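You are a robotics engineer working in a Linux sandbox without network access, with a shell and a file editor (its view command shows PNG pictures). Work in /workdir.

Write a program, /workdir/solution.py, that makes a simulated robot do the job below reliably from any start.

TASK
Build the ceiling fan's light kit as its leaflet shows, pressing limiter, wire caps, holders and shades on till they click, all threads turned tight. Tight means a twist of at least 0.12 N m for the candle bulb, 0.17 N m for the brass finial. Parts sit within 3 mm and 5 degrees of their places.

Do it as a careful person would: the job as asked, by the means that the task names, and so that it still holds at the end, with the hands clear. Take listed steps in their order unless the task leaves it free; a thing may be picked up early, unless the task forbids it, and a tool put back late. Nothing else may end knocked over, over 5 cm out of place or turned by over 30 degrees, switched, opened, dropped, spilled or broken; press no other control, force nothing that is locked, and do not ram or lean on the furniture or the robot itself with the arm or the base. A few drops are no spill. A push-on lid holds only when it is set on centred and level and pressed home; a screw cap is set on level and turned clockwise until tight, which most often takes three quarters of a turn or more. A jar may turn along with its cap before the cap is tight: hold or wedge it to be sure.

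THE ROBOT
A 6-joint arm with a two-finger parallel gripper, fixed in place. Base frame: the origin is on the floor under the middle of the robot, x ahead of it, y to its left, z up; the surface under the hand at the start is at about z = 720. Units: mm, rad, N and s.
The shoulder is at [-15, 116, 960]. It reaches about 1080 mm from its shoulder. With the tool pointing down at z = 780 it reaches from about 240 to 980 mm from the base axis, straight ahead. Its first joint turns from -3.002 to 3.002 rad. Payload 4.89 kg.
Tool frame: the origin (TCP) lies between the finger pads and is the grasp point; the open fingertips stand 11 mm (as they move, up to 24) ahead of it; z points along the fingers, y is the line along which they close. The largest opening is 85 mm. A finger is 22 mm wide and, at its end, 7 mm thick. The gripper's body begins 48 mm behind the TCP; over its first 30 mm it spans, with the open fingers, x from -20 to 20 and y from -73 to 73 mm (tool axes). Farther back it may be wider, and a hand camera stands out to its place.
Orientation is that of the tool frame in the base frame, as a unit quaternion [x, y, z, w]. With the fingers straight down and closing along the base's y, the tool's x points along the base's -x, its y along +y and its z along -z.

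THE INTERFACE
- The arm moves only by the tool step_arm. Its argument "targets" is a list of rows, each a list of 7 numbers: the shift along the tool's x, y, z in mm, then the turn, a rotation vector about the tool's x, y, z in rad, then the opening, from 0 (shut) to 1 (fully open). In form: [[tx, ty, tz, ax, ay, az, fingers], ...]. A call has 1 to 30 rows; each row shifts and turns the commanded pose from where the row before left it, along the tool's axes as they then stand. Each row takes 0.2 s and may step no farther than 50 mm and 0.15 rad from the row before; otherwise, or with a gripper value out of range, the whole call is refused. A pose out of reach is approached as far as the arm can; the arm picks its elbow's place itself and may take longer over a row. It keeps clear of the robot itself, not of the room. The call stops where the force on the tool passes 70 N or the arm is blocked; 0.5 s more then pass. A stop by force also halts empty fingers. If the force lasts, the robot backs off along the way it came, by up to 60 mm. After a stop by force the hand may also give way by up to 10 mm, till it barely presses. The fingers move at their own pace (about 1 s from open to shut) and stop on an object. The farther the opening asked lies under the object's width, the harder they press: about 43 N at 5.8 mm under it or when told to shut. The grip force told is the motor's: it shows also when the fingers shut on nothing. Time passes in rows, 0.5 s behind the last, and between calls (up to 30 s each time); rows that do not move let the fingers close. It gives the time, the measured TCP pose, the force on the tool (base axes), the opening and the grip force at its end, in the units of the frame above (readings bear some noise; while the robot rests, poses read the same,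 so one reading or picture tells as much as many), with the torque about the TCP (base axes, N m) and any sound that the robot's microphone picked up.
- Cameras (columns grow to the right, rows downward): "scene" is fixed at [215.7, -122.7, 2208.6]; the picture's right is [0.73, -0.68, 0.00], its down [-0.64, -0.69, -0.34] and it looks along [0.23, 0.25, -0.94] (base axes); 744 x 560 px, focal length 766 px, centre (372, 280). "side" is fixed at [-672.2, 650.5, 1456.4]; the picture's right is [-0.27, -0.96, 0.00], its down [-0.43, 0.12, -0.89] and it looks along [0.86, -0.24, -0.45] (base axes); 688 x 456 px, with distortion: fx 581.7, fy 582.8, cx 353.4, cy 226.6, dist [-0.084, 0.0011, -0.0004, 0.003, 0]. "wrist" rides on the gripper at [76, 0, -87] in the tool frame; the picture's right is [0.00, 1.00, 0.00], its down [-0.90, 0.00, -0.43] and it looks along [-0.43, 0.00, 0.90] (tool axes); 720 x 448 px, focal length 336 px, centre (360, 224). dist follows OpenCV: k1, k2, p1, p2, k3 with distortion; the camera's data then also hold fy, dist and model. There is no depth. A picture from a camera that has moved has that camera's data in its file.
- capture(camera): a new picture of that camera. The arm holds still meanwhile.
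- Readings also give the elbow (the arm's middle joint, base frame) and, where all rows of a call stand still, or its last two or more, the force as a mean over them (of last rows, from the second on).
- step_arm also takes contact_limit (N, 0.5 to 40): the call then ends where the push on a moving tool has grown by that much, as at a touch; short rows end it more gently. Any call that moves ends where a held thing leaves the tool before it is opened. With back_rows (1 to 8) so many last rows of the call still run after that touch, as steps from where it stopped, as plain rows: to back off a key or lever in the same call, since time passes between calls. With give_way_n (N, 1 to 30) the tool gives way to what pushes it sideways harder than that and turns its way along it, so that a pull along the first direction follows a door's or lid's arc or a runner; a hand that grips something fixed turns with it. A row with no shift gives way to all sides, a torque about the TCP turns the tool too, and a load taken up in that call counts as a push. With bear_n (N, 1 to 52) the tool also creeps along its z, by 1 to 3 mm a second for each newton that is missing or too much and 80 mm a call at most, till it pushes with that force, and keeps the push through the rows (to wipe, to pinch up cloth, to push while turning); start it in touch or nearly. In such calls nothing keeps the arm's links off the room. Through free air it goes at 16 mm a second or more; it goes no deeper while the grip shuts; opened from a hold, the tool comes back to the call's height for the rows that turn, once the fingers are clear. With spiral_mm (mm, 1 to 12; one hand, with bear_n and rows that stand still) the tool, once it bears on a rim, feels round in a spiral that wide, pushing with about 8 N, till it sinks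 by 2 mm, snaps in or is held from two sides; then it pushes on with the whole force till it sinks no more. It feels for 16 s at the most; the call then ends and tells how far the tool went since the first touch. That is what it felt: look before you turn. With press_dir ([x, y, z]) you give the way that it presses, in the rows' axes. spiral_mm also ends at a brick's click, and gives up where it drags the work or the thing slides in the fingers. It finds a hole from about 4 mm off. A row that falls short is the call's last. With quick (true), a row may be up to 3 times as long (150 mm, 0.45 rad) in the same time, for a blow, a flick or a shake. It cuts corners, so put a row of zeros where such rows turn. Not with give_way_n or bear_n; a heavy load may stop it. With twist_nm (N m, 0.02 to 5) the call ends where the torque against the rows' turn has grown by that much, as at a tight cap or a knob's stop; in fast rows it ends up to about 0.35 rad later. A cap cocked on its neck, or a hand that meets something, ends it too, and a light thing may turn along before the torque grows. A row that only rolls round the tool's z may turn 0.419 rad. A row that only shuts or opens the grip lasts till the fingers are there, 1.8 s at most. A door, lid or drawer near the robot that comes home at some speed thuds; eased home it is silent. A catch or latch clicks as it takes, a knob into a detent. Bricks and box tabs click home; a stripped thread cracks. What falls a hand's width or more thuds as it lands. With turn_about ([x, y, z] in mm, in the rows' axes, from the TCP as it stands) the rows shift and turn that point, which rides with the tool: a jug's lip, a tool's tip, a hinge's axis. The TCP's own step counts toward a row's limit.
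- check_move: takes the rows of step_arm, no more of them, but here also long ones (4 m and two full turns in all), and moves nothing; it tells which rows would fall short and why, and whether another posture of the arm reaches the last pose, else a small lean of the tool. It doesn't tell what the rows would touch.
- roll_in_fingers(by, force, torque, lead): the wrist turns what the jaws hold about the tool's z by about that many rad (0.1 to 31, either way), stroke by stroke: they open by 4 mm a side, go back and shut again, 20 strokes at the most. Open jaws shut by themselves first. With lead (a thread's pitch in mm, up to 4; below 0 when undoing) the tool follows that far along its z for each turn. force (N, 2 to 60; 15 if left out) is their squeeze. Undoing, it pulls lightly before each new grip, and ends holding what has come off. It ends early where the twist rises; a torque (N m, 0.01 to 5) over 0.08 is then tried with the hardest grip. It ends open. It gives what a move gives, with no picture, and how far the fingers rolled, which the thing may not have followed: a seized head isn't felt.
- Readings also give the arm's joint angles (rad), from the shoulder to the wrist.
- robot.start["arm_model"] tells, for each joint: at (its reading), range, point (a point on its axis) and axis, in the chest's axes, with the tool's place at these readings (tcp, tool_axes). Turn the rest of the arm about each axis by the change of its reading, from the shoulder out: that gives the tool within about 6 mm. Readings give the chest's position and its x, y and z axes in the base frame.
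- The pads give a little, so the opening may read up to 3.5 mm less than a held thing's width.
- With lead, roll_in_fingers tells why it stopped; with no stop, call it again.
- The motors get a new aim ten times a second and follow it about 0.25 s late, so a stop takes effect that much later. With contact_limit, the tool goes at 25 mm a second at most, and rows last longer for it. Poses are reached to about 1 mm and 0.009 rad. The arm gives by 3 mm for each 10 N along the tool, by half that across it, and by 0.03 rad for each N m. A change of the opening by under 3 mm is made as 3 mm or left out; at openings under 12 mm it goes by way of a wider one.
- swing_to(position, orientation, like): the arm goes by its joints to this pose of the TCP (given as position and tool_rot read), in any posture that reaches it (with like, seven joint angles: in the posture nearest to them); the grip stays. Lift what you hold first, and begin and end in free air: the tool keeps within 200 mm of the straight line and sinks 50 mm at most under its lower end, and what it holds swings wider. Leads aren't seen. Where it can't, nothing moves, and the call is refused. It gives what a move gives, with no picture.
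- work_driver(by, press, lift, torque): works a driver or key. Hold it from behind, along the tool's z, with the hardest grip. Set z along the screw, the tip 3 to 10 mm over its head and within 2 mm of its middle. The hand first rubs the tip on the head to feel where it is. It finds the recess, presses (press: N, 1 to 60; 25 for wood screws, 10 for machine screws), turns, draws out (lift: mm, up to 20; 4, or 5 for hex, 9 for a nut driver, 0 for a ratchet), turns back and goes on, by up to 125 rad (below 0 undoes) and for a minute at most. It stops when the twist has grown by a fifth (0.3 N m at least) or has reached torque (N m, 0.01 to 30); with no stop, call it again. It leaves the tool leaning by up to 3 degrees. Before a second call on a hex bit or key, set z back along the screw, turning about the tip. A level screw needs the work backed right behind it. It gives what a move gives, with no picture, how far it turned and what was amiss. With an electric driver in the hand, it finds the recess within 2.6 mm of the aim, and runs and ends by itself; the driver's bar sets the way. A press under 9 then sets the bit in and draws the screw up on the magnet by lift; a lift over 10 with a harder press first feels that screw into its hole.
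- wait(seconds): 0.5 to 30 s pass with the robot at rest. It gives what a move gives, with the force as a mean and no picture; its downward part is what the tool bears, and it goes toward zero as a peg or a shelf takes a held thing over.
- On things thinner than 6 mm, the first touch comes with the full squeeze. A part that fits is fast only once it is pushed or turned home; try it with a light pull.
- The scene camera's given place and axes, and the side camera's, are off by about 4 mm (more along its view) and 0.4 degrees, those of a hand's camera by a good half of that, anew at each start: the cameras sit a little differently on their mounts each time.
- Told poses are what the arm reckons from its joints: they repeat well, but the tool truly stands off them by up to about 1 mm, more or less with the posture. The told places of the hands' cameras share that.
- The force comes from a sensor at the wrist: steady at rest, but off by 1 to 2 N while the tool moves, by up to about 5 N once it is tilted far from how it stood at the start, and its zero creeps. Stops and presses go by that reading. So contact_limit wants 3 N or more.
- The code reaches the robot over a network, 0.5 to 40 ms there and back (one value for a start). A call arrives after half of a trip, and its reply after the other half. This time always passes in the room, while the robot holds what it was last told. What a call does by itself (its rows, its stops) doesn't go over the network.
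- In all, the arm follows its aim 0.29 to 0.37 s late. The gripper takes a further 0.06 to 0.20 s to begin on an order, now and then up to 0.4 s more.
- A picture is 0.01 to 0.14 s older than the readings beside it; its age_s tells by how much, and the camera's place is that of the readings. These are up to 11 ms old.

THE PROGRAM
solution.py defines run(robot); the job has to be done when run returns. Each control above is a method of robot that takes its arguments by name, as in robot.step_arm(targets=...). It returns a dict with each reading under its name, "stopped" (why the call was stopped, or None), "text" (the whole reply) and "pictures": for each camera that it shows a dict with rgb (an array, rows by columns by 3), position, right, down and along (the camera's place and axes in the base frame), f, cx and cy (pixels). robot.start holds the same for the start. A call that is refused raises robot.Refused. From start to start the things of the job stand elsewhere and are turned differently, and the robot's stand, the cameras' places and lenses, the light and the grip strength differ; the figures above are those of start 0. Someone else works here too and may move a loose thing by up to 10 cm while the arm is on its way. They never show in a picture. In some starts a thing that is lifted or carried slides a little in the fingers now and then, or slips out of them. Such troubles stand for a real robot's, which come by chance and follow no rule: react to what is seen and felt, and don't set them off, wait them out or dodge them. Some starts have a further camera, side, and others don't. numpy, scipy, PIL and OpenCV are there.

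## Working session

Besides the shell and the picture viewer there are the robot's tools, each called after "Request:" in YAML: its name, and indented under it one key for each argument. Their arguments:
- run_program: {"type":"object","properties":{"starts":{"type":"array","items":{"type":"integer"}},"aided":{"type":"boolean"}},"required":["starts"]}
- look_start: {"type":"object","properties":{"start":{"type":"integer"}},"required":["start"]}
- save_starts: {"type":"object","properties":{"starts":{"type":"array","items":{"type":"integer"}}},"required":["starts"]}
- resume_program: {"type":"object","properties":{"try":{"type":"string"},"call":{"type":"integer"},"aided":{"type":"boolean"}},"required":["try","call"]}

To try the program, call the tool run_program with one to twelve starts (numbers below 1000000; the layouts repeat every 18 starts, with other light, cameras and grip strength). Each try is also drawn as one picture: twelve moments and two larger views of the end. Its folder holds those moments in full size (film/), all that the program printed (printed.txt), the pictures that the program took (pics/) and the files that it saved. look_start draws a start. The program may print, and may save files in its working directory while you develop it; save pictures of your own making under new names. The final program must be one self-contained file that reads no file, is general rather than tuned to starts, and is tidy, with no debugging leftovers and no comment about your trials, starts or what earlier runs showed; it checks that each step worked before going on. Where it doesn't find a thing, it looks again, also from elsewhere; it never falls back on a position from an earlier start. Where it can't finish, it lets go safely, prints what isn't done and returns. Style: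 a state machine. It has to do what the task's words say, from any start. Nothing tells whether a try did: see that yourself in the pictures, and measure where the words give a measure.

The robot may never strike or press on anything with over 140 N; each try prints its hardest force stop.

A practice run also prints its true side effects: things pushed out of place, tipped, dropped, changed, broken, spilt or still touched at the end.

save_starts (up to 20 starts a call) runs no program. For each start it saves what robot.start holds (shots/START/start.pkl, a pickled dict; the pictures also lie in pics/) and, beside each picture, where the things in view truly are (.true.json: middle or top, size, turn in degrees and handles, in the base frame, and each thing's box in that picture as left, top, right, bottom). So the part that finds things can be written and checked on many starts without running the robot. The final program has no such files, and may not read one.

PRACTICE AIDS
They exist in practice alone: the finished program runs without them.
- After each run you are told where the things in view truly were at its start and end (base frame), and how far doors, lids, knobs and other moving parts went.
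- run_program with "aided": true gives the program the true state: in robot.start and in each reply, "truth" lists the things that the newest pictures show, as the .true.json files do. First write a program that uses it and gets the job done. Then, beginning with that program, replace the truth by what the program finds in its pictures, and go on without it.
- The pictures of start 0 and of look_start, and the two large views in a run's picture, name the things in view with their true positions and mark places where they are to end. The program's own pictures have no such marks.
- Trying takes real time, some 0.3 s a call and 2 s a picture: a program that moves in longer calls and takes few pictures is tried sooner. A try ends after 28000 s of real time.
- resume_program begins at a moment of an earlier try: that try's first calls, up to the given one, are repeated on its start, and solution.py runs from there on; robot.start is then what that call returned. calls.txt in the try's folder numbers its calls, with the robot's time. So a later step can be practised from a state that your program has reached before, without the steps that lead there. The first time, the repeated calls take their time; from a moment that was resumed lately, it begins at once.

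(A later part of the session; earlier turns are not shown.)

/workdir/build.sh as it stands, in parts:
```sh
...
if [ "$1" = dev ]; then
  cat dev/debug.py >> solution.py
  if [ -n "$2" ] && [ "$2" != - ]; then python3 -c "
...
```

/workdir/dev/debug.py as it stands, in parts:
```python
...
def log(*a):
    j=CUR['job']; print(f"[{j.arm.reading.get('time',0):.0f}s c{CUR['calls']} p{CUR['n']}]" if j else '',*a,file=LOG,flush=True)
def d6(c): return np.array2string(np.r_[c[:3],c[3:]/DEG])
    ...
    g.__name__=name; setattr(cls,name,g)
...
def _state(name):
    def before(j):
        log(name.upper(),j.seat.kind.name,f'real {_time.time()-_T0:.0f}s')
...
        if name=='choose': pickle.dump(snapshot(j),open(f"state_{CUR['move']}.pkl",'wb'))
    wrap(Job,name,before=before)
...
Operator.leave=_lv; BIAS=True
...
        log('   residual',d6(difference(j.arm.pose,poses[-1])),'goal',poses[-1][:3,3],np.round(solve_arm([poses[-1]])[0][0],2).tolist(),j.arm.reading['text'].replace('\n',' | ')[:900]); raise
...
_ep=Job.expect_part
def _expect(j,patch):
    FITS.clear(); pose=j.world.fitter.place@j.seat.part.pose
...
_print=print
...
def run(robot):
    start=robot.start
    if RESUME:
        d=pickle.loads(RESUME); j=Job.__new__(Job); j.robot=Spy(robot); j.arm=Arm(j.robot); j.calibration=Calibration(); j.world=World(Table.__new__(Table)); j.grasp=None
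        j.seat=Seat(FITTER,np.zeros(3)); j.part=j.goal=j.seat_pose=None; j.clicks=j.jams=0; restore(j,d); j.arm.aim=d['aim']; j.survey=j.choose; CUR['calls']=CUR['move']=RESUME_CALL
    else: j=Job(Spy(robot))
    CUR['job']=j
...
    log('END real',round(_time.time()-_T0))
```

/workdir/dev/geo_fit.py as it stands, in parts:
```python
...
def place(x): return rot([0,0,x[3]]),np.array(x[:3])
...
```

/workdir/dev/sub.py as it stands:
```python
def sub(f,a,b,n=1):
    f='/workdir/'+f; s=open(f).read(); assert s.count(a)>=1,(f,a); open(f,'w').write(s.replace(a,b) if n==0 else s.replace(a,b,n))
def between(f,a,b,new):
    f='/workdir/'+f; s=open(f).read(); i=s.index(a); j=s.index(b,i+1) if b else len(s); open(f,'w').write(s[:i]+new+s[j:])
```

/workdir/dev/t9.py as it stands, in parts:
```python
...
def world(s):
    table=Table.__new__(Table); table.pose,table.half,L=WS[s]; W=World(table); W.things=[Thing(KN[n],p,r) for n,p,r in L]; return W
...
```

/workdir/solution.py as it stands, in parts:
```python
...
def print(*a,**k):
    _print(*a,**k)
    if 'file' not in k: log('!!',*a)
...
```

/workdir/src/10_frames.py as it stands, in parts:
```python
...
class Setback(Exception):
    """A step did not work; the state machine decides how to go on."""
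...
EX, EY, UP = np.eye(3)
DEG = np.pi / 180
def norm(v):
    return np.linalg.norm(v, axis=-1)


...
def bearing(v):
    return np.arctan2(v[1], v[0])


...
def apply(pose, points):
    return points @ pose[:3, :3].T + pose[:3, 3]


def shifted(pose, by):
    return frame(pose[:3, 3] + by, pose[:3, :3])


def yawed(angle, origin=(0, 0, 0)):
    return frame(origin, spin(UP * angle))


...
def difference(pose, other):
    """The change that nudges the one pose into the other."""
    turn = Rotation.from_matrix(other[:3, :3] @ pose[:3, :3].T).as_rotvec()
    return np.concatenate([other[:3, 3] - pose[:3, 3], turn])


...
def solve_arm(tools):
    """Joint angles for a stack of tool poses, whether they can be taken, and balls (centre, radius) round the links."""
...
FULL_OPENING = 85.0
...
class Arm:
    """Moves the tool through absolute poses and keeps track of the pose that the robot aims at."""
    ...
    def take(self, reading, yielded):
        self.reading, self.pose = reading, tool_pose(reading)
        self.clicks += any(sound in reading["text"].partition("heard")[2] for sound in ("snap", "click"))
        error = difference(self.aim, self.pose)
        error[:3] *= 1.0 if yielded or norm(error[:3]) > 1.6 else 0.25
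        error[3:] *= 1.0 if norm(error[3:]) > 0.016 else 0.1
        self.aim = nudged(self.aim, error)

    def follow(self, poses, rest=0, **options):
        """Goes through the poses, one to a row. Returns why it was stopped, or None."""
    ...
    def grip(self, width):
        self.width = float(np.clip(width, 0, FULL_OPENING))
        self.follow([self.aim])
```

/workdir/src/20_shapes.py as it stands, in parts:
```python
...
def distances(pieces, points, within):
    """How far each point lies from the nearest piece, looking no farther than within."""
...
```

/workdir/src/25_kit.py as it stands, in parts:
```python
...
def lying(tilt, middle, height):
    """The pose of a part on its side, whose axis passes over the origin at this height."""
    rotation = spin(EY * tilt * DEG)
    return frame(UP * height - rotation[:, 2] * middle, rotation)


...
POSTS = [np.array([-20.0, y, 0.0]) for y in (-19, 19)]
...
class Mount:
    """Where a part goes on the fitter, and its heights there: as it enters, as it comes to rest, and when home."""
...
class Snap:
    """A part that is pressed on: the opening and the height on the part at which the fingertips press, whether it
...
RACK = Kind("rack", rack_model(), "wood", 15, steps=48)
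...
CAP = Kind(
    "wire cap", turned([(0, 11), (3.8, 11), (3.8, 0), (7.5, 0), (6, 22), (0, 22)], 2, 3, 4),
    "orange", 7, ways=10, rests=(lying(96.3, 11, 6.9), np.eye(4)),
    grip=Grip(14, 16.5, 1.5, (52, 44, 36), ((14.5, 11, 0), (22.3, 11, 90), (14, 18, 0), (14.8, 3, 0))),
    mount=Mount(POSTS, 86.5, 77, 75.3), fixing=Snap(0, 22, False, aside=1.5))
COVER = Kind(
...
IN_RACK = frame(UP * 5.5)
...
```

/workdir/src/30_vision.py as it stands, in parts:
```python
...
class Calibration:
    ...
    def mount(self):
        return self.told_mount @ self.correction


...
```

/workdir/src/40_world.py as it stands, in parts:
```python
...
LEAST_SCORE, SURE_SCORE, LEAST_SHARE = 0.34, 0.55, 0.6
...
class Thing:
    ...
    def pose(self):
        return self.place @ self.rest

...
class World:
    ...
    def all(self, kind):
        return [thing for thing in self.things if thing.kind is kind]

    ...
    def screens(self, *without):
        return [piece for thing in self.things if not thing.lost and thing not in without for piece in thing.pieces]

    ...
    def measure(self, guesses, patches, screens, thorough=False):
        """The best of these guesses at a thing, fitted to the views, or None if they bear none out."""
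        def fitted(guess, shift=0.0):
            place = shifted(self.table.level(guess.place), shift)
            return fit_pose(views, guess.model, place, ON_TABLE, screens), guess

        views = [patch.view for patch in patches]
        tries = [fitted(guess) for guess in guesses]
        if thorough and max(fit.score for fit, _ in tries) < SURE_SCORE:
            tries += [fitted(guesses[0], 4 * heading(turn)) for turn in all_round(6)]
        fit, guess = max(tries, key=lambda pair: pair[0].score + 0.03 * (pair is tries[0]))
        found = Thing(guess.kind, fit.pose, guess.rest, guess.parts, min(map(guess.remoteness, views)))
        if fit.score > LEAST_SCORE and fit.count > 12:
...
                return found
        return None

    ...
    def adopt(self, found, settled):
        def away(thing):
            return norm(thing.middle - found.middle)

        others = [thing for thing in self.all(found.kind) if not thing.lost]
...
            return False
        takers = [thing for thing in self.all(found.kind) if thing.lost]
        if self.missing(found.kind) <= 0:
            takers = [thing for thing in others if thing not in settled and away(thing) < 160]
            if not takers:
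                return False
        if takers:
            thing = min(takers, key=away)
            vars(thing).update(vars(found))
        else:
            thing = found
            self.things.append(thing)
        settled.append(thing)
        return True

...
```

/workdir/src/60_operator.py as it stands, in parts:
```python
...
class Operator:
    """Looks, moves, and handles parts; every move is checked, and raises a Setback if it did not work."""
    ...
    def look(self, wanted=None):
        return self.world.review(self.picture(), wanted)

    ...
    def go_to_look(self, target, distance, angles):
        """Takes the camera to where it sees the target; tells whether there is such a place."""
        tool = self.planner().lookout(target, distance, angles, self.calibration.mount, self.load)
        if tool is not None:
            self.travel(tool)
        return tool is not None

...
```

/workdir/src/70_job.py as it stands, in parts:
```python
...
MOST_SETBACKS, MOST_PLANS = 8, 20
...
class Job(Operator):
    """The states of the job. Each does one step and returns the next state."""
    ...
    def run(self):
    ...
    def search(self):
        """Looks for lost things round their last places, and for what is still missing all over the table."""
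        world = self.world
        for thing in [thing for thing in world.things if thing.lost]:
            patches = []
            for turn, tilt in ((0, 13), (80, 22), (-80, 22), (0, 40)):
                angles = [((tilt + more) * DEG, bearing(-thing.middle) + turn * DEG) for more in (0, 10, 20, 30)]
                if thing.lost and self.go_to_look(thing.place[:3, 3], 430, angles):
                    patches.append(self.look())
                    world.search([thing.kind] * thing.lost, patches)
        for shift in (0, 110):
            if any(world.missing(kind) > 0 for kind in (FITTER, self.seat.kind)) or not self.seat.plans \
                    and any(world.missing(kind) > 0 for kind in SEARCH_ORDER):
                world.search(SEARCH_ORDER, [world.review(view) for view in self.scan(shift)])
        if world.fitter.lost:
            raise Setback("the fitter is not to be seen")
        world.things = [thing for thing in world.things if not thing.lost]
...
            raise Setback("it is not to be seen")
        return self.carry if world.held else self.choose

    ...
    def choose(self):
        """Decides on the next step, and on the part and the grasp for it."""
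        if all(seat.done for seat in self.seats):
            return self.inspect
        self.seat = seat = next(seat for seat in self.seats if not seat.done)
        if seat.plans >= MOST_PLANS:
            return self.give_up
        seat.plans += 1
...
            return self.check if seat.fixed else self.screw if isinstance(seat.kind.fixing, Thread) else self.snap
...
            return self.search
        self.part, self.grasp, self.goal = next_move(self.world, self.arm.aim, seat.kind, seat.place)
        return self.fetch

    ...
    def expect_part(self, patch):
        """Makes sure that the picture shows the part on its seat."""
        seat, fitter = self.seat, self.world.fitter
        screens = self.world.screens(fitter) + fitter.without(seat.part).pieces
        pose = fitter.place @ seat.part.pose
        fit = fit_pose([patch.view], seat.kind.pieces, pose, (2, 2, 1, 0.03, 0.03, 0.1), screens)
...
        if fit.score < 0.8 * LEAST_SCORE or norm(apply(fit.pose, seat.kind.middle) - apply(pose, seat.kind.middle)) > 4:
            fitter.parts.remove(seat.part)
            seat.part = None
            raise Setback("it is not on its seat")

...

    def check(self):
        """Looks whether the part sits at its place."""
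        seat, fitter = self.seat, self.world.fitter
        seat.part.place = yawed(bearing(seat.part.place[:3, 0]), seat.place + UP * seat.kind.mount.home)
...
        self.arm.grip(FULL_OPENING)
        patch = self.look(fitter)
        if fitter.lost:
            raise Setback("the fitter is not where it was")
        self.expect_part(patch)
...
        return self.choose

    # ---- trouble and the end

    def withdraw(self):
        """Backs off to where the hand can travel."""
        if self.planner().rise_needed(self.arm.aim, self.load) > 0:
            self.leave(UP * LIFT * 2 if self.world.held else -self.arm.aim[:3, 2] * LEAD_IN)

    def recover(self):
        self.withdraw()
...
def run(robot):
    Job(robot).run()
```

View /workdir/v/m.png

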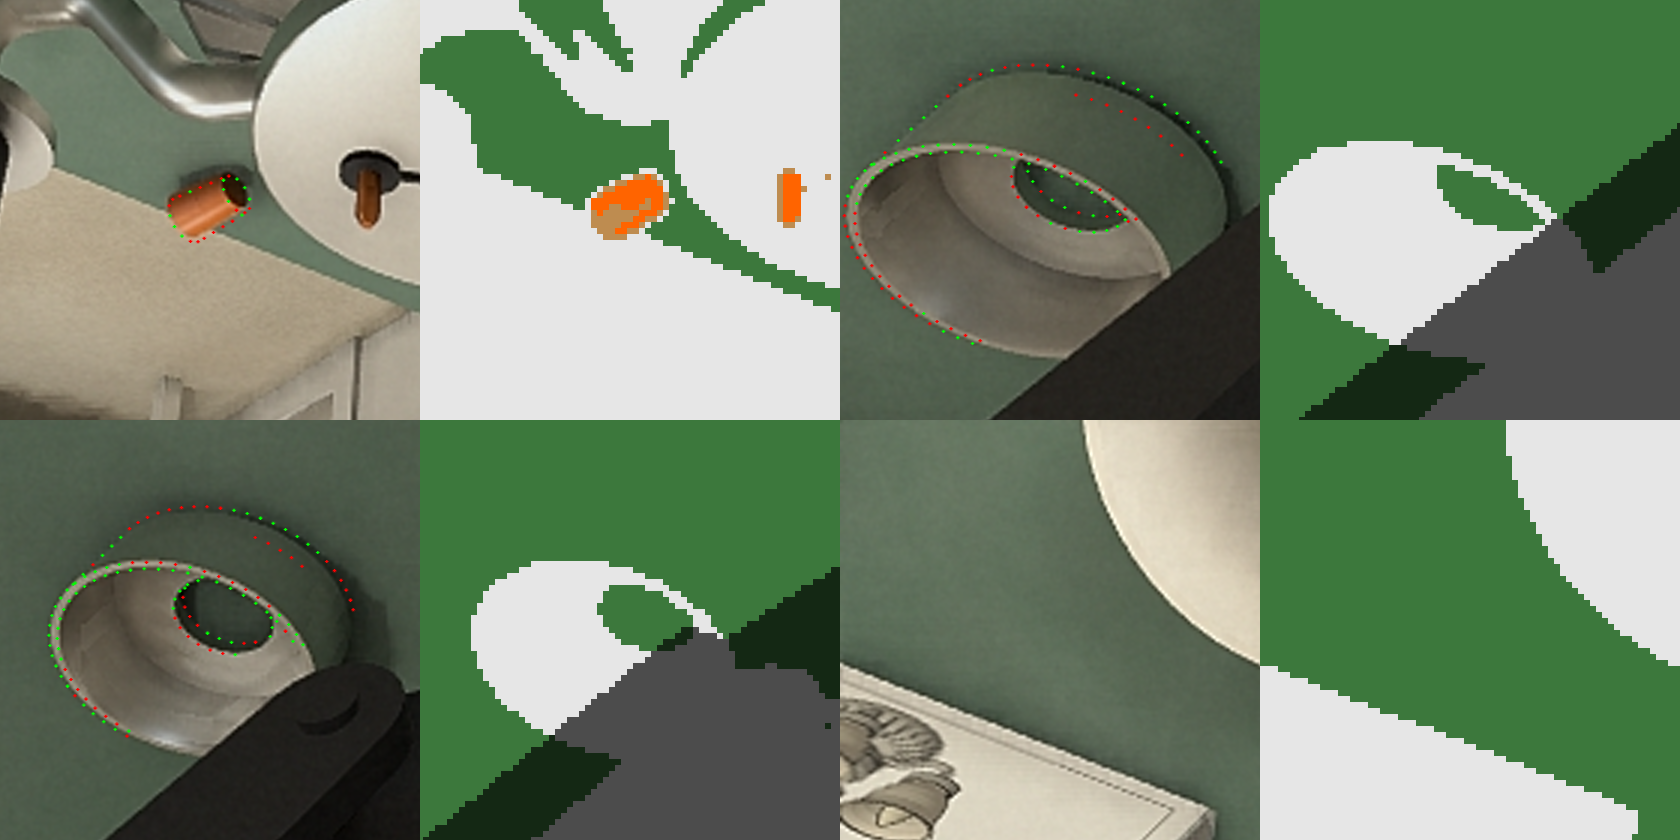

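```bash
cd /workdir; python3 - <<'EOF'
exec(open('/workdir/dev/sub.py').read())
sub('src/25_kit.py','(3.9, 0), (7.6, 0), (6.1, 21.5), (0, 21.5)]','(3.8, 0), (7.5, 0), (6, 22), (0, 22)]')
sub('src/25_kit.py','[(0, 11), (3.9, 11),','[(0, 11), (3.8, 11),')
sub('src/25_kit.py','lying(96.5, 11, 6.8)','lying(96.3, 11, 6.9)')
sub('src/25_kit.py','(21.8, 11, 90)','(22.3, 11, 90)')
sub('src/25_kit.py','Snap(0, 21.5, False','Snap(0, 22, False')
sub('src/25_kit.py','Mount(POSTS, 86.5, 77.3, 75.3)','Mount(POSTS, 86.5, 77, 75.3)')
sub('src/40_world.py','''        if fit.score > LEAST_SCORE and fit.count > 12:
            if np.mean([patch.share(found.kind.colour, found.pieces, screens) for patch in patches]) > LEAST_SHARE:
                return found
''','''        if fit.score > LEAST_SCORE and fit.count > 12:
            share = np.mean([patch.share(found.kind.colour, found.pieces, screens) for patch in patches])
            if share > (LEAST_SHARE if fit.score < SURE_SCORE else LEAST_SHARE / 2):
                return found
''')
sub('src/40_world.py','''        if any(away(thing) < 10 for thing in others):
            return False
''','''        around = self.screens(*self.all(RACK)) if found.rest is IN_RACK else self.screens()
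        if any(away(thing) < 10 for thing in others) or distances(around, apply(found.pose, found.kind.outline), 0).min() < -4:
            return False
''')
sub('src/70_job.py','''        if fit.score < 0.8 * LEAST_SCORE''','''        if fit.count < 12:
            raise Setback("its seat is hidden")
        if fit.score < 0.8 * LEAST_SCORE''')
between('src/70_job.py','    def check(self):','    # ---- trouble','''    def check(self):
        """Looks whether the part sits at its place."""
        seat, fitter = self.seat, self.world.fitter
        seat.part.place = yawed(bearing(seat.part.place[:3, 0]), seat.place + UP * seat.kind.mount.home)
        target = apply(fitter.place, seat.part.middle)
        if seat.setbacks or norm((self.arm.pose[:3, 3] - target)[:2]) > 40:
            self.go_to_look(target, 280, [(tilt * DEG, bearing(-target)) for tilt in (20, 10, 30)])
        self.arm.grip(FULL_OPENING)
        patch = self.look(fitter)
        if fitter.lost:
            raise Setback("the fitter is not where it was")
        self.expect_part(patch)
        seat.done = True
        return self.choose

''')
between('src/70_job.py','        if any(thing.lost for thing in self.world.things) or not','        self.part, self.grasp, self.goal','''        if seat.part and not self.world.fitter.lost:
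            return self.check if seat.fixed else self.screw if isinstance(seat.kind.fixing, Thread) else self.snap
        if any(thing.lost for thing in self.world.things) or not self.world.all(seat.kind):
            return self.search
''')
sub('src/70_job.py','''        world.things = [thing for thing in world.things if not thing.lost]
''','''        world.things = [thing for thing in world.things if not thing.lost]
        if not (world.held or self.seat.part or world.all(self.seat.kind)):
            self.seat.setbacks += MOST_SETBACKS // 2
            raise Setback("it is not to be seen")
''')
sub('dev/debug.py',"_ep=Job.expect_part","""_rt=Operator.run_through
def _run_through(j,poses,rest=1):
    try: _rt(j,poses,rest)
    except Setback:
        log('   residual',d6(difference(j.arm.pose,poses[-1])),'goal',poses[-1][:3,3],np.round(solve_arm([poses[-1]])[0][0],2).tolist(),j.arm.reading['text'].replace('\\n',' | ')[:900]); raise
Operator.run_through=_run_through
_ep=Job.expect_part""")
sub('dev/debug.py',"        if name=='choose': pickle","        if _time.time()-_T0>LIMIT or j.seat.setbacks>MAXSET: log('DEV STOP'); raise DevStop\n        if name=='choose': pickle")
sub('dev/debug.py',"def _state(name):","LIMIT,MAXSET=9999,99\nclass DevStop(BaseException): pass\ndef _state(name):")
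sub('dev/debug.py',"CUR['job']=j; j.run(); log","CUR['job']=j\n    try: j.run()\n    except DevStop: _print('dev stop')\n    log")
EOF
echo 'MAXSET=2' > dev/x.py; ls runs/026_start0/state_* | tr '\n' ' '; ./build.sh dev runs/026_start0/state_198.pkl dev/x.py
```

```text
runs/026_start0/state_101.pkl runs/026_start0/state_103.pkl runs/026_start0/state_116.pkl runs/026_start0/state_135.pkl runs/026_start0/state_137.pkl runs/026_start0/state_163.pkl runs/026_start0/state_174.pkl runs/026_start0/state_198.pkl runs/026_start0/state_199.pkl runs/026_start0/state_200.pkl runs/026_start0/state_202.pkl runs/026_start0/state_243.pkl runs/026_start0/state_283.pkl runs/026_start0/state_323.pkl runs/026_start0/state_35.pkl runs/026_start0/state_363.pkl runs/026_start0/state_403.pkl runs/026_start0/state_443.pkl runs/026_start0/state_483.pkl runs/026_start0/state_523.pkl runs/026_start0/state_563.pkl runs/026_start0/state_59.pkl runs/026_start0/state_60.pkl runs/026_start0/state_603.pkl runs/026_start0/state_643.pkl runs/026_start0/state_683.pkl runs/026_start0/state_723.pkl runs/026_start0/state_763.pkl runs/026_start0/state_79.pkl runs/026_start0/state_803.pkl runs/026_start0/state_843.pkl 1996 solution.py
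```

Request:
resume_program:
  try: "026_start0"
  call: 198
  aided: true

```text
start 0: the program ran to its end; ended at 725 s after 120 calls; force stops 0; side effects: lk holder0 is still touched; picture: runs/027_start0/film.png
truly, at the start (base frame, mm): fan light fitter middle [511.0, 313.0, 791.0], turned -49.0 degrees; hub cover middle [853.0, 213.0, 747.0], turned 170.0 degrees; shade holder middle [558.0, 105.0, 730.0], turned -49.0 degrees; candle bulb middle [645.0, 464.0, 738.0], turned 163.0 degrees; glass shade middle [304.0, 694.0, 768.0], turned -138.0 degrees; shade holder middle [609.0, -7.0, 730.0], turned -41.0 degrees; candle bulb middle [649.0, 213.0, 738.0], turned 171.0 degrees; glass shade middle [414.0, 591.0, 768.0], turned 175.0 degrees; shade holder middle [858.0, -130.0, 730.0], turned -92.0 degrees; candle bulb middle [759.0, 275.0, 738.0], turned 9.0 degrees; glass shade middle [330.0, 449.0, 768.0], turned -42.0 degrees; shade holder middle [888.0, 43.0, 730.0], turned 15.0 degrees; candle bulb middle [684.0, 15.0, 738.0], turned 127.0 degrees; glass shade middle [216.0, 565.0, 768.0], turned 152.0 degrees; wire cap middle [409.0, 211.0, 727.0], turned 26.0 degrees; wire cap middle [441.0, 189.0, 727.0], turned 64.0 degrees
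truly, at the end (base frame, mm): fan light fitter middle [511.0, 313.0, 791.0], turned -49.0 degrees; hub cover middle [512.0, 314.0, 821.0], turned -171.0 degrees; shade holder middle [623.0, 306.0, 809.0], turned 106.0 degrees; candle bulb middle [645.0, 464.0, 738.0], turned 163.0 degrees; glass shade middle [304.0, 694.0, 768.0], turned -138.0 degrees; shade holder middle [609.0, -7.0, 730.0], turned -41.0 degrees; candle bulb middle [649.0, 213.0, 738.0], turned 171.0 degrees; glass shade middle [414.0, 591.0, 768.0], turned 175.0 degrees; shade holder middle [858.0, -130.0, 730.0], turned -92.0 degrees; candle bulb middle [759.0, 275.0, 738.0], turned 9.0 degrees; glass shade middle [330.0, 449.0, 768.0], turned -42.0 degrees; shade holder middle [888.0, 43.0, 730.0], turned 15.0 degrees; candle bulb middle [684.0, 15.0, 738.0], turned 127.0 degrees; glass shade middle [216.0, 565.0, 768.0], turned 152.0 degrees; wire cap middle [484.0, 315.0, 807.0], turned -178.0 degrees; wire cap middle [512.0, 341.0, 807.0], turned 95.0 degrees
holder: it does not go into its seat
holder: it does not go into its seat
holder: it does not go into its seat
dev stop
```

```bash
cd /workdir; cut -c1-220 runs/027_start0/log.txt | head -120
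```

```text
[384s c198 p0] CHOOSE fitter real 212s
[384s c198 p0] CHECK cover real 212s
[386s c200 p1]    saw fitter [-0.  -0.4 -0.1 -0.3  0.1 -0.1] score 0.60 n836 truth-est [-1.3 -0.2 -1.4] tilt 0/0
[386s c200 p1]    part [ 0.3  0.3  0.   0.3 -0.3 -0.5] 0.75 274 truth-est [-0.4  0.6 -0.6] tilt 0/0
[386s c200 p1] CHOOSE cover real 214s
[386s c200 p1] SEARCH finial real 214s
[391s c202 p2]    other holder moved [889.6  42.6 731. ] [889.6  42.8 731. ] 
[391s c202 p2] CHOOSE finial real 217s
[391s c202 p2]    plan finial [751.2 162.  733. ] seat w 24 lean 35
[391s c202 p2] FETCH finial real 217s
[395s c204 p3]    saw finial [ 0.1  0.1  0.2  0.1 -0.1 -0.5] score 0.70 n109 
[398s c207 p4]    saw finial [-0.3  0.  -0.1 -0.   0.   0. ] score 0.65 n120 
[402s c209 p4]    feel short -0.1 F [-0.1, 0.1, 1.6]
[404s c212 p4]    in hand: origin moved (tool axes) [-0.2 -0.5 -1.   0.5 -2.1 -0.3] scores [69 67 21 68 67 52 65 66 50] 115 
[404s c212 p5]    BIAS at grip: middle [ 0.2 -0.4 -1.5] turn [ 0.3 -1.7 -0.6] expected middle [-4.5  0.4 17.2] opening 24.9 0.7
[407s c213 p5] CARRY finial real 227s
[416s c216 p5]    in hand: origin moved (tool axes) [-0.8 -0.5  0.1  0.9 -1.4  0.3] scores [69 66 59 15 27  8 11 12 15] 116 
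[416s c216 p6]    saw fitter [-0.7  0.5  0.5  0.2  0.2 -0.2] score 0.59 n586 truth-est [-0.9 -0.4 -1.9] tilt 0/0
[419s c218 p6] INSERT finial real 238s
[419s c219 p6]    in hand: origin moved (tool axes) [-0.2 -0.1  0.1  0.2 -0.5 -0.1] scores [67 63 59 18 42 12 17 18 19] 117 
[419s c219 p7]    saw fitter [ 0.3 -0.2  0.1 -0.  -0.   0. ] score 0.57 n741 truth-est [-1.1 -0.3 -2. ] tilt 0/0
[421s c221 p7]    step_arm {'contact_limit': 4} [495.9, 309.6, 880.1] F [1.3, 0.5, 0.0] o 24.9 stopped in row 10: the force on the tool changed by as much as was asked; 
[424s c222 p7]    feel short 2.4 F [1.4, 0.8, 0.3]
[427s c224 p7] CHOOSE finial real 246s
[427s c224 p7] SCREW finial real 246s
[433s c226 p8]    saw fitter [ 0.4  0.1 -0.7  0.  -0.2  0.2] score 0.60 n905 truth-est [-1.2 -0.3 -1.3] tilt 0/0
[433s c226 p8]    part [-1.   0.3  1.1  0.7  0.1 -0.1] 0.57 124 
[436s c229 p9]    saw fitter [ 0.2  0.  -0.   0.   0.  -0. ] score 0.61 n834 truth-est [-1.4 -0.4 -1.3] tilt 0/0
[441s c231 p9]    feel short 0.2 F [-0.6, -0.2, 0.5]
[441s c232 p9]    roll_in_fingers {'by': 12.566370614359172, 'force': 15, 'torque': 0.08, 'lead': 1.25} [512.4, 312.7, 883.9] F [-0.2, 0.4, 0.3] o 37.5 fingers rolled: 12.566 | strokes: 6
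[493s c233 p9]    roll_in_fingers {'by': 12.566370614359172, 'force': 15, 'torque': 0.08, 'lead': 1.25} [511.8, 313.6, 882.8] F [0.2, 0.1, 0.5] o 37.5 fingers rolled: 12.566 | strokes: 6
[545s c234 p9]    roll_in_fingers {'by': 12.566370614359172, 'force': 15, 'torque': 0.08, 'lead': 1.25} [511.0, 312.9, 880.0] F [0.0, 0.4, 0.2] o 37.5 fingers rolled: 11.851 | strokes: 7 | stopped: the twist at the wrist
[607s c238 p9]    twist 0.015
[614s c244 p9]    twist 0.102
[619s c249 p9]    twist 0.14
[624s c254 p9]    twist 0.07
[629s c259 p9]    twist 0.09
[634s c264 p9]    twist 0.07
[639s c269 p9]    twist 0.275
[646s c272 p9] CHECK finial real 462s
[648s c274 p10]    saw fitter [-0.4  0.1  0.3  0.   0.  -0.1] score 0.60 n914 truth-est [-1.1 -0.5 -1.6] tilt 0/0
[648s c274 p10]    part [-0.9 -0.1  0.6  0.5  1.2 -0.1] 0.62 117 
[648s c274 p10] CHOOSE finial real 464s
[648s c274 p10]    plan holder [558.9 104.3 731. ] seat w 58 lean 0
[648s c274 p10] FETCH holder real 464s
[652s c276 p11]    saw holder [-0.1  0.2 -0.3 -0.  -0.   1.4] score 0.68 n195 truth-est [-0.8  0.4 -0.7] tilt 0/0
[659s c279 p12]    saw holder [-0.   0.  -0.2 -0.1  0.1  5.1] score 0.65 n335 truth-est [-0.8  0.4 -0.5] tilt 0/0
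[664s c281 p12]    feel short -0.0 F [-0.4, 0.3, 1.5]
[666s c284 p12]    in hand: origin moved (tool axes) [-0.1 -0.6  0.6  0.2 -0.1  0. ] scores [66 46 28 41 64 30 24 35 18] 407 truth-est [ 1.1 -0.2  0.3] tilt 0/0
[666s c284 p13]    BIAS at grip: middle [-0.1 -0.6  0.6] turn [ 0.1 -0.2 -0.2] expected middle [-0.4  0.6 15.5] opening 58.5 0.67
[669s c285 p13] CARRY holder real 477s
[677s c288 p13]    in hand: origin moved (tool axes) [-0.1 -0.6  0.6  0.2 -0.1  0.1] scores [66 44 43 35 41 24 22 35 20] 406 truth-est [-0.8  0.1  0.9] tilt 0/0
[677s c288 p14]    saw fitter [ 0.1  0.  -0.7  0.1 -0.2  0. ] score 0.72 n381 truth-est [-0.9 -0.3 -0.9] tilt 0/0
[683s c290 p14] INSERT holder real 490s
[683s c291 p14]    in hand: origin moved (tool axes) [-0.   0.  -0.  -0.1 -0.   0. ] scores [68 45 44 35 48 26 23 31 22] 404 truth-est [-0.2 -0.5  0.3] tilt 0/0
[683s c291 p15]    saw fitter [-0.7 -0.2  0.   0.   0.3  0. ] score 0.56 n168 truth-est [-0.6 -0.1 -1. ] tilt 0/0
[684s c293 p15]    step_arm {'contact_limit': 4} [623.4, 305.7, 827.1] F [-0.7, 0.1, 0.4] o 58.5 stopped in row 11: the force on the tool changed by as much as was asked; 
[688s c294 p15]    feel short 16.8 F [-0.8, 0.2, 0.5]
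[688s c295 p15]    step_arm {'bear_n': 11} [623.5, 305.9, 824.3] F [-3.1, -0.9, 9.6] o 58.5 
[690s c296 p15] !! holder: it does not go into its seat
[690s c296 p15] RECOVER holder real 502s
[693s c297 p15] CARRY holder real 504s
[694s c299 p15]    in hand: origin moved (tool axes) [ 0.  -0.   0.   0.1  0.   0. ] scores [68 44 44 34 48 25 21 30 21] 405 truth-est [-0.8  0.   0.6] tilt 1/0
[694s c299 p16]    saw fitter [ 0.9  0.2 -0.1  0.  -0.4 -0. ] score 0.70 n380 truth-est [-1.  -0.3 -0.9] tilt 0/0
[700s c301 p16] INSERT holder real 511s
[700s c302 p16]    in hand: origin moved (tool axes) [-0.   0.  -0.  -0.1 -0.   0. ] scores [68 45 43 35 47 26 22 30 23] 406 truth-est [-0.1 -0.1  0.6] tilt 0/0
[700s c302 p17]    saw fitter [-0.8 -0.   0.1 -0.   0.4  0. ] score 0.56 n170 truth-est [-0.7 -0.3 -1. ] tilt 0/0
[701s c304 p17]    step_arm {'contact_limit': 4} [624.3, 305.9, 827.0] F [-0.3, 0.1, 0.5] o 58.5 stopped in row 11: the force on the tool changed by as much as was asked; 
[705s c305 p17]    feel short 16.6 F [0.2, 0.1, 0.0]
[705s c306 p17]    step_arm {'bear_n': 11} [623.9, 306.0, 824.3] F [-2.9, -0.6, 10.8] o 58.5 
[708s c307 p17] !! holder: it does not go into its seat
[708s c307 p17] RECOVER holder real 524s
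[710s c308 p17] CARRY holder real 526s
[711s c310 p17]    in hand: origin moved (tool axes) [ 0.  -0.   0.   0.1  0.1  0. ] scores [67 44 44 35 62 25 20 28 21] 406 truth-est [-0.6  0.1  0.7] tilt 1/1
[711s c310 p18]    saw fitter [ 0.9 -0.2 -0.   0.  -0.4 -0. ] score 0.70 n374 truth-est [-1.1 -0.1 -1. ] tilt 0/0
[717s c312 p18] INSERT holder real 533s
[717s c313 p18]    in hand: origin moved (tool axes) [ 0.   0.  -0.  -0.1  0.   0. ] scores [68 46 44 36 42 27 22 29 22] 405 truth-est [-0.1  0.7  0.7] tilt 0/0
[717s c313 p19]    saw fitter [-0.9  0.2  0.2 -0.   0.4  0.1] score 0.54 n167 truth-est [-0.7 -0.4 -1.1] tilt 0/0
[718s c315 p19]    step_arm {'contact_limit': 4} [623.8, 305.9, 827.0] F [-0.1, -0.3, 0.8] o 58.5 stopped in row 11: the force on the tool changed by as much as was asked; 
[722s c316 p19]    feel short 16.4 F [-0.1, -0.2, 0.4]
[722s c317 p19]    step_arm {'bear_n': 11} [624.0, 305.8, 824.4] F [-2.4, -0.9, 10.1] o 58.5 
[725s c318 p19] !! holder: it does not go into its seat
[725s c318 p19] RECOVER holder real 546s
[725s c318 p19] DEV STOP
[725s c318 p19] END real 546
```

```bash
cd /workdir; cat src/10_frames.py > solution.py; cat >> solution.py <<'EOF'
def run(robot):
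    np.set_printoptions(precision=3,suppress=True,linewidth=200)
    arm=Arm(robot); arm.width=arm.opening; y0=bearing(arm.pose[:3,0]); out=open('log.txt','w')
    def rd(tag,n=8):
        R=[robot.wait(seconds=0.5) for _ in range(n)]; T=np.array([r['wrist_torque'][2] for r in R]); arm.take(R[-1],False)
        print(tag,f"yaw {(y0-bearing(arm.pose[:3,0]))/DEG:.1f} o {arm.opening} g {R[-1]['grip_force']} F {R[-1]['force']} T {T.mean():.3f} sd {T.std():.3f}",T,arm.reading['text'].partition('heard')[2][:30],file=out,flush=True)
    rd('open'); print(arm.reading['text'],file=out)
    arm.grip(22.5); rd('soft')
    arm.grip(0); rd('hard')
    arm.follow([],rest=3,bear_n=18); arm.aim=shifted(arm.pose,-UP*5.4); rd('bear')
    for k in range(22):
        arm.follow([arm.aim@yawed(0.03)],rest=1); h=arm.reading['text'].partition('heard')[2][:30]; rd(f"step{k} {arm.reading['wrist_torque'][2]} {h}",6)
    robot.capture(camera='wrist')
    for k in range(14):
        arm.follow([arm.aim@yawed(-0.03)],rest=1); rd(f"back{k} {arm.reading['wrist_torque'][2]}",6)
    arm.grip(40); rd('open')
EOF
```

```text
(no output)
```

Request:
resume_program:
  try: "027_start0"
  call: 234

```text
start 0: the program ran to its end; ended at 906 s after 297 calls; force stops 0; side effects: none; picture: runs/028_start0/film.png
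truly, at the start (base frame, mm): fan light fitter middle [511.0, 313.0, 791.0], turned -49.0 degrees; hub cover middle [853.0, 213.0, 747.0], turned 170.0 degrees; shade holder middle [558.0, 105.0, 730.0], turned -49.0 degrees; candle bulb middle [645.0, 464.0, 738.0], turned 163.0 degrees; glass shade middle [304.0, 694.0, 768.0], turned -138.0 degrees; shade holder middle [609.0, -7.0, 730.0], turned -41.0 degrees; candle bulb middle [649.0, 213.0, 738.0], turned 171.0 degrees; glass shade middle [414.0, 591.0, 768.0], turned 175.0 degrees; shade holder middle [858.0, -130.0, 730.0], turned -92.0 degrees; candle bulb middle [759.0, 275.0, 738.0], turned 9.0 degrees; glass shade middle [330.0, 449.0, 768.0], turned -42.0 degrees; shade holder middle [888.0, 43.0, 730.0], turned 15.0 degrees; candle bulb middle [684.0, 15.0, 738.0], turned 127.0 degrees; glass shade middle [216.0, 565.0, 768.0], turned 152.0 degrees; wire cap middle [409.0, 211.0, 727.0], turned 26.0 degrees; wire cap middle [441.0, 189.0, 727.0], turned 64.0 degrees
truly, at the end (base frame, mm): fan light fitter middle [511.0, 313.0, 791.0], turned -49.0 degrees; hub cover middle [512.0, 314.0, 821.0], turned -172.0 degrees; shade holder middle [558.0, 105.0, 730.0], turned -49.0 degrees; candle bulb middle [645.0, 464.0, 738.0], turned 163.0 degrees; glass shade middle [304.0, 694.0, 768.0], turned -138.0 degrees; shade holder middle [609.0, -7.0, 730.0], turned -41.0 degrees; candle bulb middle [649.0, 213.0, 738.0], turned 171.0 degrees; glass shade middle [414.0, 591.0, 768.0], turned 175.0 degrees; shade holder middle [858.0, -130.0, 730.0], turned -92.0 degrees; candle bulb middle [759.0, 275.0, 738.0], turned 9.0 degrees; glass shade middle [330.0, 449.0, 768.0], turned -42.0 degrees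; shade holder middle [888.0, 43.0, 730.0], turned 15.0 degrees; candle bulb middle [684.0, 15.0, 738.0], turned 127.0 degrees; glass shade middle [216.0, 565.0, 768.0], turned 152.0 degrees; brass finial middle [511.0, 313.0, 865.0], turned 178.0 degrees; bulb holder middle [704.0, 96.0, 730.0], turned -45.0 degrees
```

```bash
cd /workdir; cut -c1-200 runs/028_start0/log.txt
```

```text
open yaw 0.0 o 37.5 g 0.0 F [0.1, 0.4, 0.4] T 0.004 sd 0.005 [0.   0.01 0.   0.01 0.01 0.   0.   0.  ] 
time: 615.4
position: [510.8, 312.8, 880.2]
tool_rot: [-0.28, 0.96, -0.008, -0.003]
force: [0.1, 0.4, 0.4]
mean force: [-0.01, 0.32, 0.36]
wrist_torque: [-0.06, 0.03, 0.0]
opening: 37.5
grip_force: 0.0
joint angles: [0.368, 0.304, 0.0, 1.936, 2.232, 1.587, -0.199]
elbow: [176.0, 52.0, 1366.0]
chest position: [-0.0, 0.1, 960.0]
chest axes: [[1.0, 0.0, 0.0], [0.0, 1.0, 0.0], [0.0, 0.0, 1.0]]
soft yaw -0.0 o 24.1 g 40.8 F [0.1, 0.1, 0.7] T 0.001 sd 0.068 [-0.04  0.01 -0.02  0.1  -0.11  0.1  -0.05  0.02] 
hard yaw -0.0 o 24.1 g 41.4 F [0.0, 0.2, 0.4] T -0.015 sd 0.080 [-0.13  0.1  -0.12  0.06  0.   -0.08  0.04  0.01] 
bear yaw 0.1 o 24.1 g 40.2 F [-3.4, -1.6, 16.1] T -0.028 sd 0.008 [-0.03 -0.02 -0.03 -0.03 -0.04 -0.03 -0.01 -0.03] 
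step0 0.18  yaw 1.6 o 24.1 g 40.4 F [-3.7, -2.0, 16.4] T 0.080 sd 0.025 [0.11 0.1  0.1  0.06 0.07 0.04] 
step1 0.19  yaw 3.0 o 24.1 g 41.0 F [-3.9, -1.8, 17.8] T 0.145 sd 0.051 [0.23 0.2  0.12 0.11 0.12 0.09] 
step2 0.25  yaw 5.0 o 24.1 g 41.2 F [-2.0, -0.2, 15.5] T 0.122 sd 0.025 [0.16 0.15 0.11 0.11 0.11 0.09] 
step3 0.3  yaw 6.3 o 24.1 g 40.6 F [-3.9, -2.0, 16.8] T 0.142 sd 0.041 [0.2  0.19 0.14 0.13 0.09 0.1 ] 
step4 0.32  yaw 8.3 o 24.1 g 40.5 F [-2.2, 0.5, 14.4] T 0.138 sd 0.044 [0.22 0.15 0.15 0.12 0.08 0.11] 
step5 0.36  yaw 10.0 o 24.1 g 41.3 F [-1.1, 1.2, 14.1] T 0.188 sd 0.043 [0.26 0.23 0.18 0.15 0.14 0.17] 
step6 0.3  yaw 11.7 o 24.1 g 41.3 F [-1.3, 0.7, 13.6] T 0.205 sd 0.038 [0.26 0.23 0.22 0.2  0.18 0.14] 
step7 0.37  yaw 13.4 o 24.1 g 41.6 F [-1.6, 0.6, 14.4] T 0.207 sd 0.053 [0.31 0.22 0.22 0.16 0.16 0.17] 
step8 0.32  yaw 15.0 o 24.4 g 41.8 F [-0.9, 0.7, 13.9] T 0.182 sd 0.039 [0.26 0.2  0.17 0.15 0.16 0.15] 
step9 0.39  yaw 16.6 o 24.4 g 42.4 F [-2.0, 0.6, 15.1] T 0.177 sd 0.045 [0.27 0.18 0.18 0.15 0.14 0.14] 
step10 0.4  yaw 18.4 o 24.4 g 43.0 F [-1.1, 0.7, 14.5] T 0.213 sd 0.052 [0.3  0.26 0.22 0.18 0.16 0.16] 
step11 0.41  yaw 20.2 o 24.4 g 42.6 F [-1.2, 0.3, 12.5] T 0.200 sd 0.050 [0.29 0.24 0.18 0.18 0.17 0.14] 
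step12 0.39  yaw 22.0 o 24.4 g 42.8 F [-1.9, 0.6, 11.8] T 0.198 sd 0.042 [0.24 0.27 0.19 0.16 0.16 0.17] 
step13 0.36  yaw 23.6 o 24.9 g 42.9 F [-0.8, 0.4, 12.4] T 0.233 sd 0.063 [0.35 0.28 0.21 0.21 0.17 0.18] 
step14 0.38  yaw 25.4 o 24.9 g 43.1 F [-1.6, 0.3, 12.7] T 0.207 sd 0.046 [0.3  0.23 0.19 0.17 0.18 0.17] 
step15 0.36  yaw 27.1 o 24.9 g 42.8 F [-0.7, 0.9, 11.3] T 0.190 sd 0.025 [0.2  0.23 0.19 0.2  0.15 0.17] 
step16 0.24  yaw 29.0 o 24.9 g 42.6 F [-0.8, 0.7, 9.2] T 0.130 sd 0.045 [0.18 0.15 0.11 0.15 0.15 0.04] 
step17 0.35  yaw 30.7 o 24.9 g 43.2 F [-1.1, 0.2, 10.2] T 0.167 sd 0.028 [0.22 0.18 0.15 0.17 0.14 0.14] 
step18 0.33  yaw 32.4 o 24.9 g 43.0 F [-1.5, 0.9, 9.1] T 0.182 sd 0.046 [0.23 0.21 0.24 0.13 0.14 0.14] 
step19 0.25  yaw -325.8 o 24.9 g 43.0 F [-0.9, 0.4, 10.7] T 0.135 sd 0.072 [0.22 0.16 0.07 0.11 0.22 0.03] 
step20 0.25  yaw -324.4 o 24.9 g 42.8 F [-1.3, 1.0, 9.8] T 0.127 sd 0.051 [0.21 0.17 0.13 0.06 0.08 0.11] 
step21 0.22  yaw -322.3 o 24.9 g 42.9 F [-1.4, 0.4, 10.9] T 0.088 sd 0.026 [0.1  0.12 0.12 0.07 0.06 0.06] 
back0 -0.22 yaw -323.8 o 24.9 g 42.7 F [-1.2, 0.8, 9.3] T -0.113 sd 0.052 [-0.22 -0.1  -0.12 -0.11 -0.06 -0.07] 
back1 -0.22 yaw -325.8 o 24.9 g 43.0 F [-0.1, 0.8, 5.8] T -0.102 sd 0.071 [-0.18 -0.21 -0.08 -0.09 -0.03 -0.02] 
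back2 -0.19 yaw -327.1 o 24.9 g 42.6 F [1.3, -0.3, 6.7] T -0.065 sd 0.031 [-0.09 -0.11 -0.04 -0.08 -0.02 -0.05] 
back3 -0.2 yaw 30.7 o 24.9 g 43.0 F [-1.2, 1.1, 8.4] T -0.062 sd 0.061 [-0.16 -0.1  -0.02 -0.04 -0.08  0.03] 
back4 -0.19 yaw 29.2 o 24.9 g 43.4 F [0.7, -0.3, 7.4] T -0.053 sd 0.039 [-0.09 -0.09 -0.06 -0.07 -0.03  0.02] 
back5 -0.13 yaw 27.4 o 24.9 g 42.4 F [-1.4, 0.9, 8.5] T -0.047 sd 0.052 [-0.12 -0.06 -0.03 -0.04 -0.08  0.05] 
back6 -0.15 yaw 25.6 o 24.9 g 43.3 F [-0.8, 1.3, 6.4] T 0.010 sd 0.048 [-0.06  0.   -0.01  0.05 -0.01  0.09] 
back7 -0.12 yaw 24.1 o 24.9 g 42.6 F [1.9, 0.2, 5.5] T -0.010 sd 0.058 [-0.08 -0.08 -0.02  0.03  0.01  0.08] 
back8 -0.07 yaw 22.3 o 24.4 g 42.6 F [-0.7, 1.2, 7.3] T 0.005 sd 0.046 [-0.05 -0.05  0.    0.03  0.02  0.08] 
back9 -0.07 yaw 20.6 o 24.4 g 43.1 F [-0.5, 0.9, 8.4] T 0.035 sd 0.030 [0.   0.01 0.02 0.03 0.08 0.07] 
back10 -0.06 yaw 18.8 o 24.1 g 42.2 F [2.0, -0.3, 5.9] T 0.098 sd 0.035 [0.05 0.08 0.11 0.07 0.13 0.15] 
back11 -0.06 yaw 17.1 o 24.1 g 42.8 F [-0.7, 0.8, 6.1] T 0.080 sd 0.076 [-0.01 -0.04  0.12  0.12  0.16  0.13] 
back12 -0.04 yaw 15.1 o 24.1 g 41.0 F [0.1, 1.6, 4.0] T 0.077 sd 0.070 [-0.05  0.02  0.09  0.12  0.14  0.14] 
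back13 -0.2 yaw 13.6 o 23.5 g 40.7 F [0.3, 0.8, 5.6] T -0.027 sd 0.055 [-0.06 -0.12  0.03 -0.01  0.04 -0.04] 
open yaw 13.6 o 40.3 g 0.1 F [0.2, 0.1, 0.1] T -0.011 sd 0.003 [-0.01 -0.02 -0.01 -0.01 -0.01 -0.01 -0.01 -0.01] 
```

```bash
cd /workdir; cat src/10_frames.py > solution.py; cat >> solution.py <<'EOF'
def run(robot):
    np.set_printoptions(precision=3,suppress=True,linewidth=200)
    arm=Arm(robot); arm.width=arm.opening; y0=bearing(arm.pose[:3,0]); out=open('log.txt','w')
    def rd(tag):
        r=arm.reading; T=[(t['name'],t['yaw'],t['centre']) for t in robot.capture(camera='wrist')['truth'] if 'finial' in t['name'] or 'fitter' in t['name']]
        print(tag,f"yaw {(y0-bearing(arm.pose[:3,0]))/DEG:.1f} o {arm.opening} F {r['force']} T {r['wrist_torque'][2]}",T,r['text'].partition('heard')[2][:30],file=out,flush=True)
    def bear(f): arm.follow([],rest=3,bear_n=f); arm.aim=shifted(arm.pose,-UP*f*0.3)
    rd('open'); arm.grip(0); rd('hard'); bear(15); rd('bear')
    for k in range(12):
        arm.follow([arm.aim@yawed(0.03)]); rd(f"step{k}")
    arm.follow([shifted(arm.aim,UP*4)]); arm.grip(40); rd('open')
    for tq in (0.3,0.5):
        r=robot.roll_in_fingers(by=1.0,force=15,torque=tq); arm.take(r,True); arm.width=arm.opening; rd(f"roll {tq} {r['stopped']} {r['fingers rolled']}")
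    arm.grip(0); bear(15)
    for k in range(14):
        arm.follow([arm.aim@yawed(-0.04)]); rd(f"back{k}")
    arm.grip(40); rd('open')
EOF
```

```text
(no output)
```

Request:
resume_program:
  try: "027_start0"
  call: 234
  aided: true

```text
start 0: the program ran to its end; ended at 658 s after 68 calls; force stops 0; side effects: none; picture: runs/029_start0/film.png
truly, at the start (base frame, mm): fan light fitter middle [511.0, 313.0, 791.0], turned -49.0 degrees; hub cover middle [853.0, 213.0, 747.0], turned 170.0 degrees; shade holder middle [558.0, 105.0, 730.0], turned -49.0 degrees; candle bulb middle [645.0, 464.0, 738.0], turned 163.0 degrees; glass shade middle [304.0, 694.0, 768.0], turned -138.0 degrees; shade holder middle [609.0, -7.0, 730.0], turned -41.0 degrees; candle bulb middle [649.0, 213.0, 738.0], turned 171.0 degrees; glass shade middle [414.0, 591.0, 768.0], turned 175.0 degrees; shade holder middle [858.0, -130.0, 730.0], turned -92.0 degrees; candle bulb middle [759.0, 275.0, 738.0], turned 9.0 degrees; glass shade middle [330.0, 449.0, 768.0], turned -42.0 degrees; shade holder middle [888.0, 43.0, 730.0], turned 15.0 degrees; candle bulb middle [684.0, 15.0, 738.0], turned 127.0 degrees; glass shade middle [216.0, 565.0, 768.0], turned 152.0 degrees; wire cap middle [409.0, 211.0, 727.0], turned 26.0 degrees; wire cap middle [441.0, 189.0, 727.0], turned 64.0 degrees
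truly, at the end (base frame, mm): fan light fitter middle [510.0, 313.0, 791.0], turned -68.0 degrees; hub cover middle [511.0, 313.0, 821.0], turned 169.0 degrees; shade holder middle [558.0, 105.0, 730.0], turned -49.0 degrees; candle bulb middle [645.0, 464.0, 738.0], turned 163.0 degrees; glass shade middle [304.0, 694.0, 768.0], turned -138.0 degrees; shade holder middle [609.0, -7.0, 730.0], turned -41.0 degrees; candle bulb middle [649.0, 213.0, 738.0], turned 171.0 degrees; glass shade middle [414.0, 591.0, 768.0], turned 175.0 degrees; shade holder middle [858.0, -130.0, 730.0], turned -92.0 degrees; candle bulb middle [759.0, 275.0, 738.0], turned 9.0 degrees; glass shade middle [330.0, 449.0, 768.0], turned -42.0 degrees; shade holder middle [888.0, 43.0, 730.0], turned 15.0 degrees; candle bulb middle [684.0, 15.0, 738.0], turned 127.0 degrees; glass shade middle [216.0, 565.0, 768.0], turned 152.0 degrees; brass finial middle [510.0, 313.0, 866.0], turned -175.0 degrees; bulb holder middle [704.0, 96.0, 730.0], turned -45.0 degrees
```

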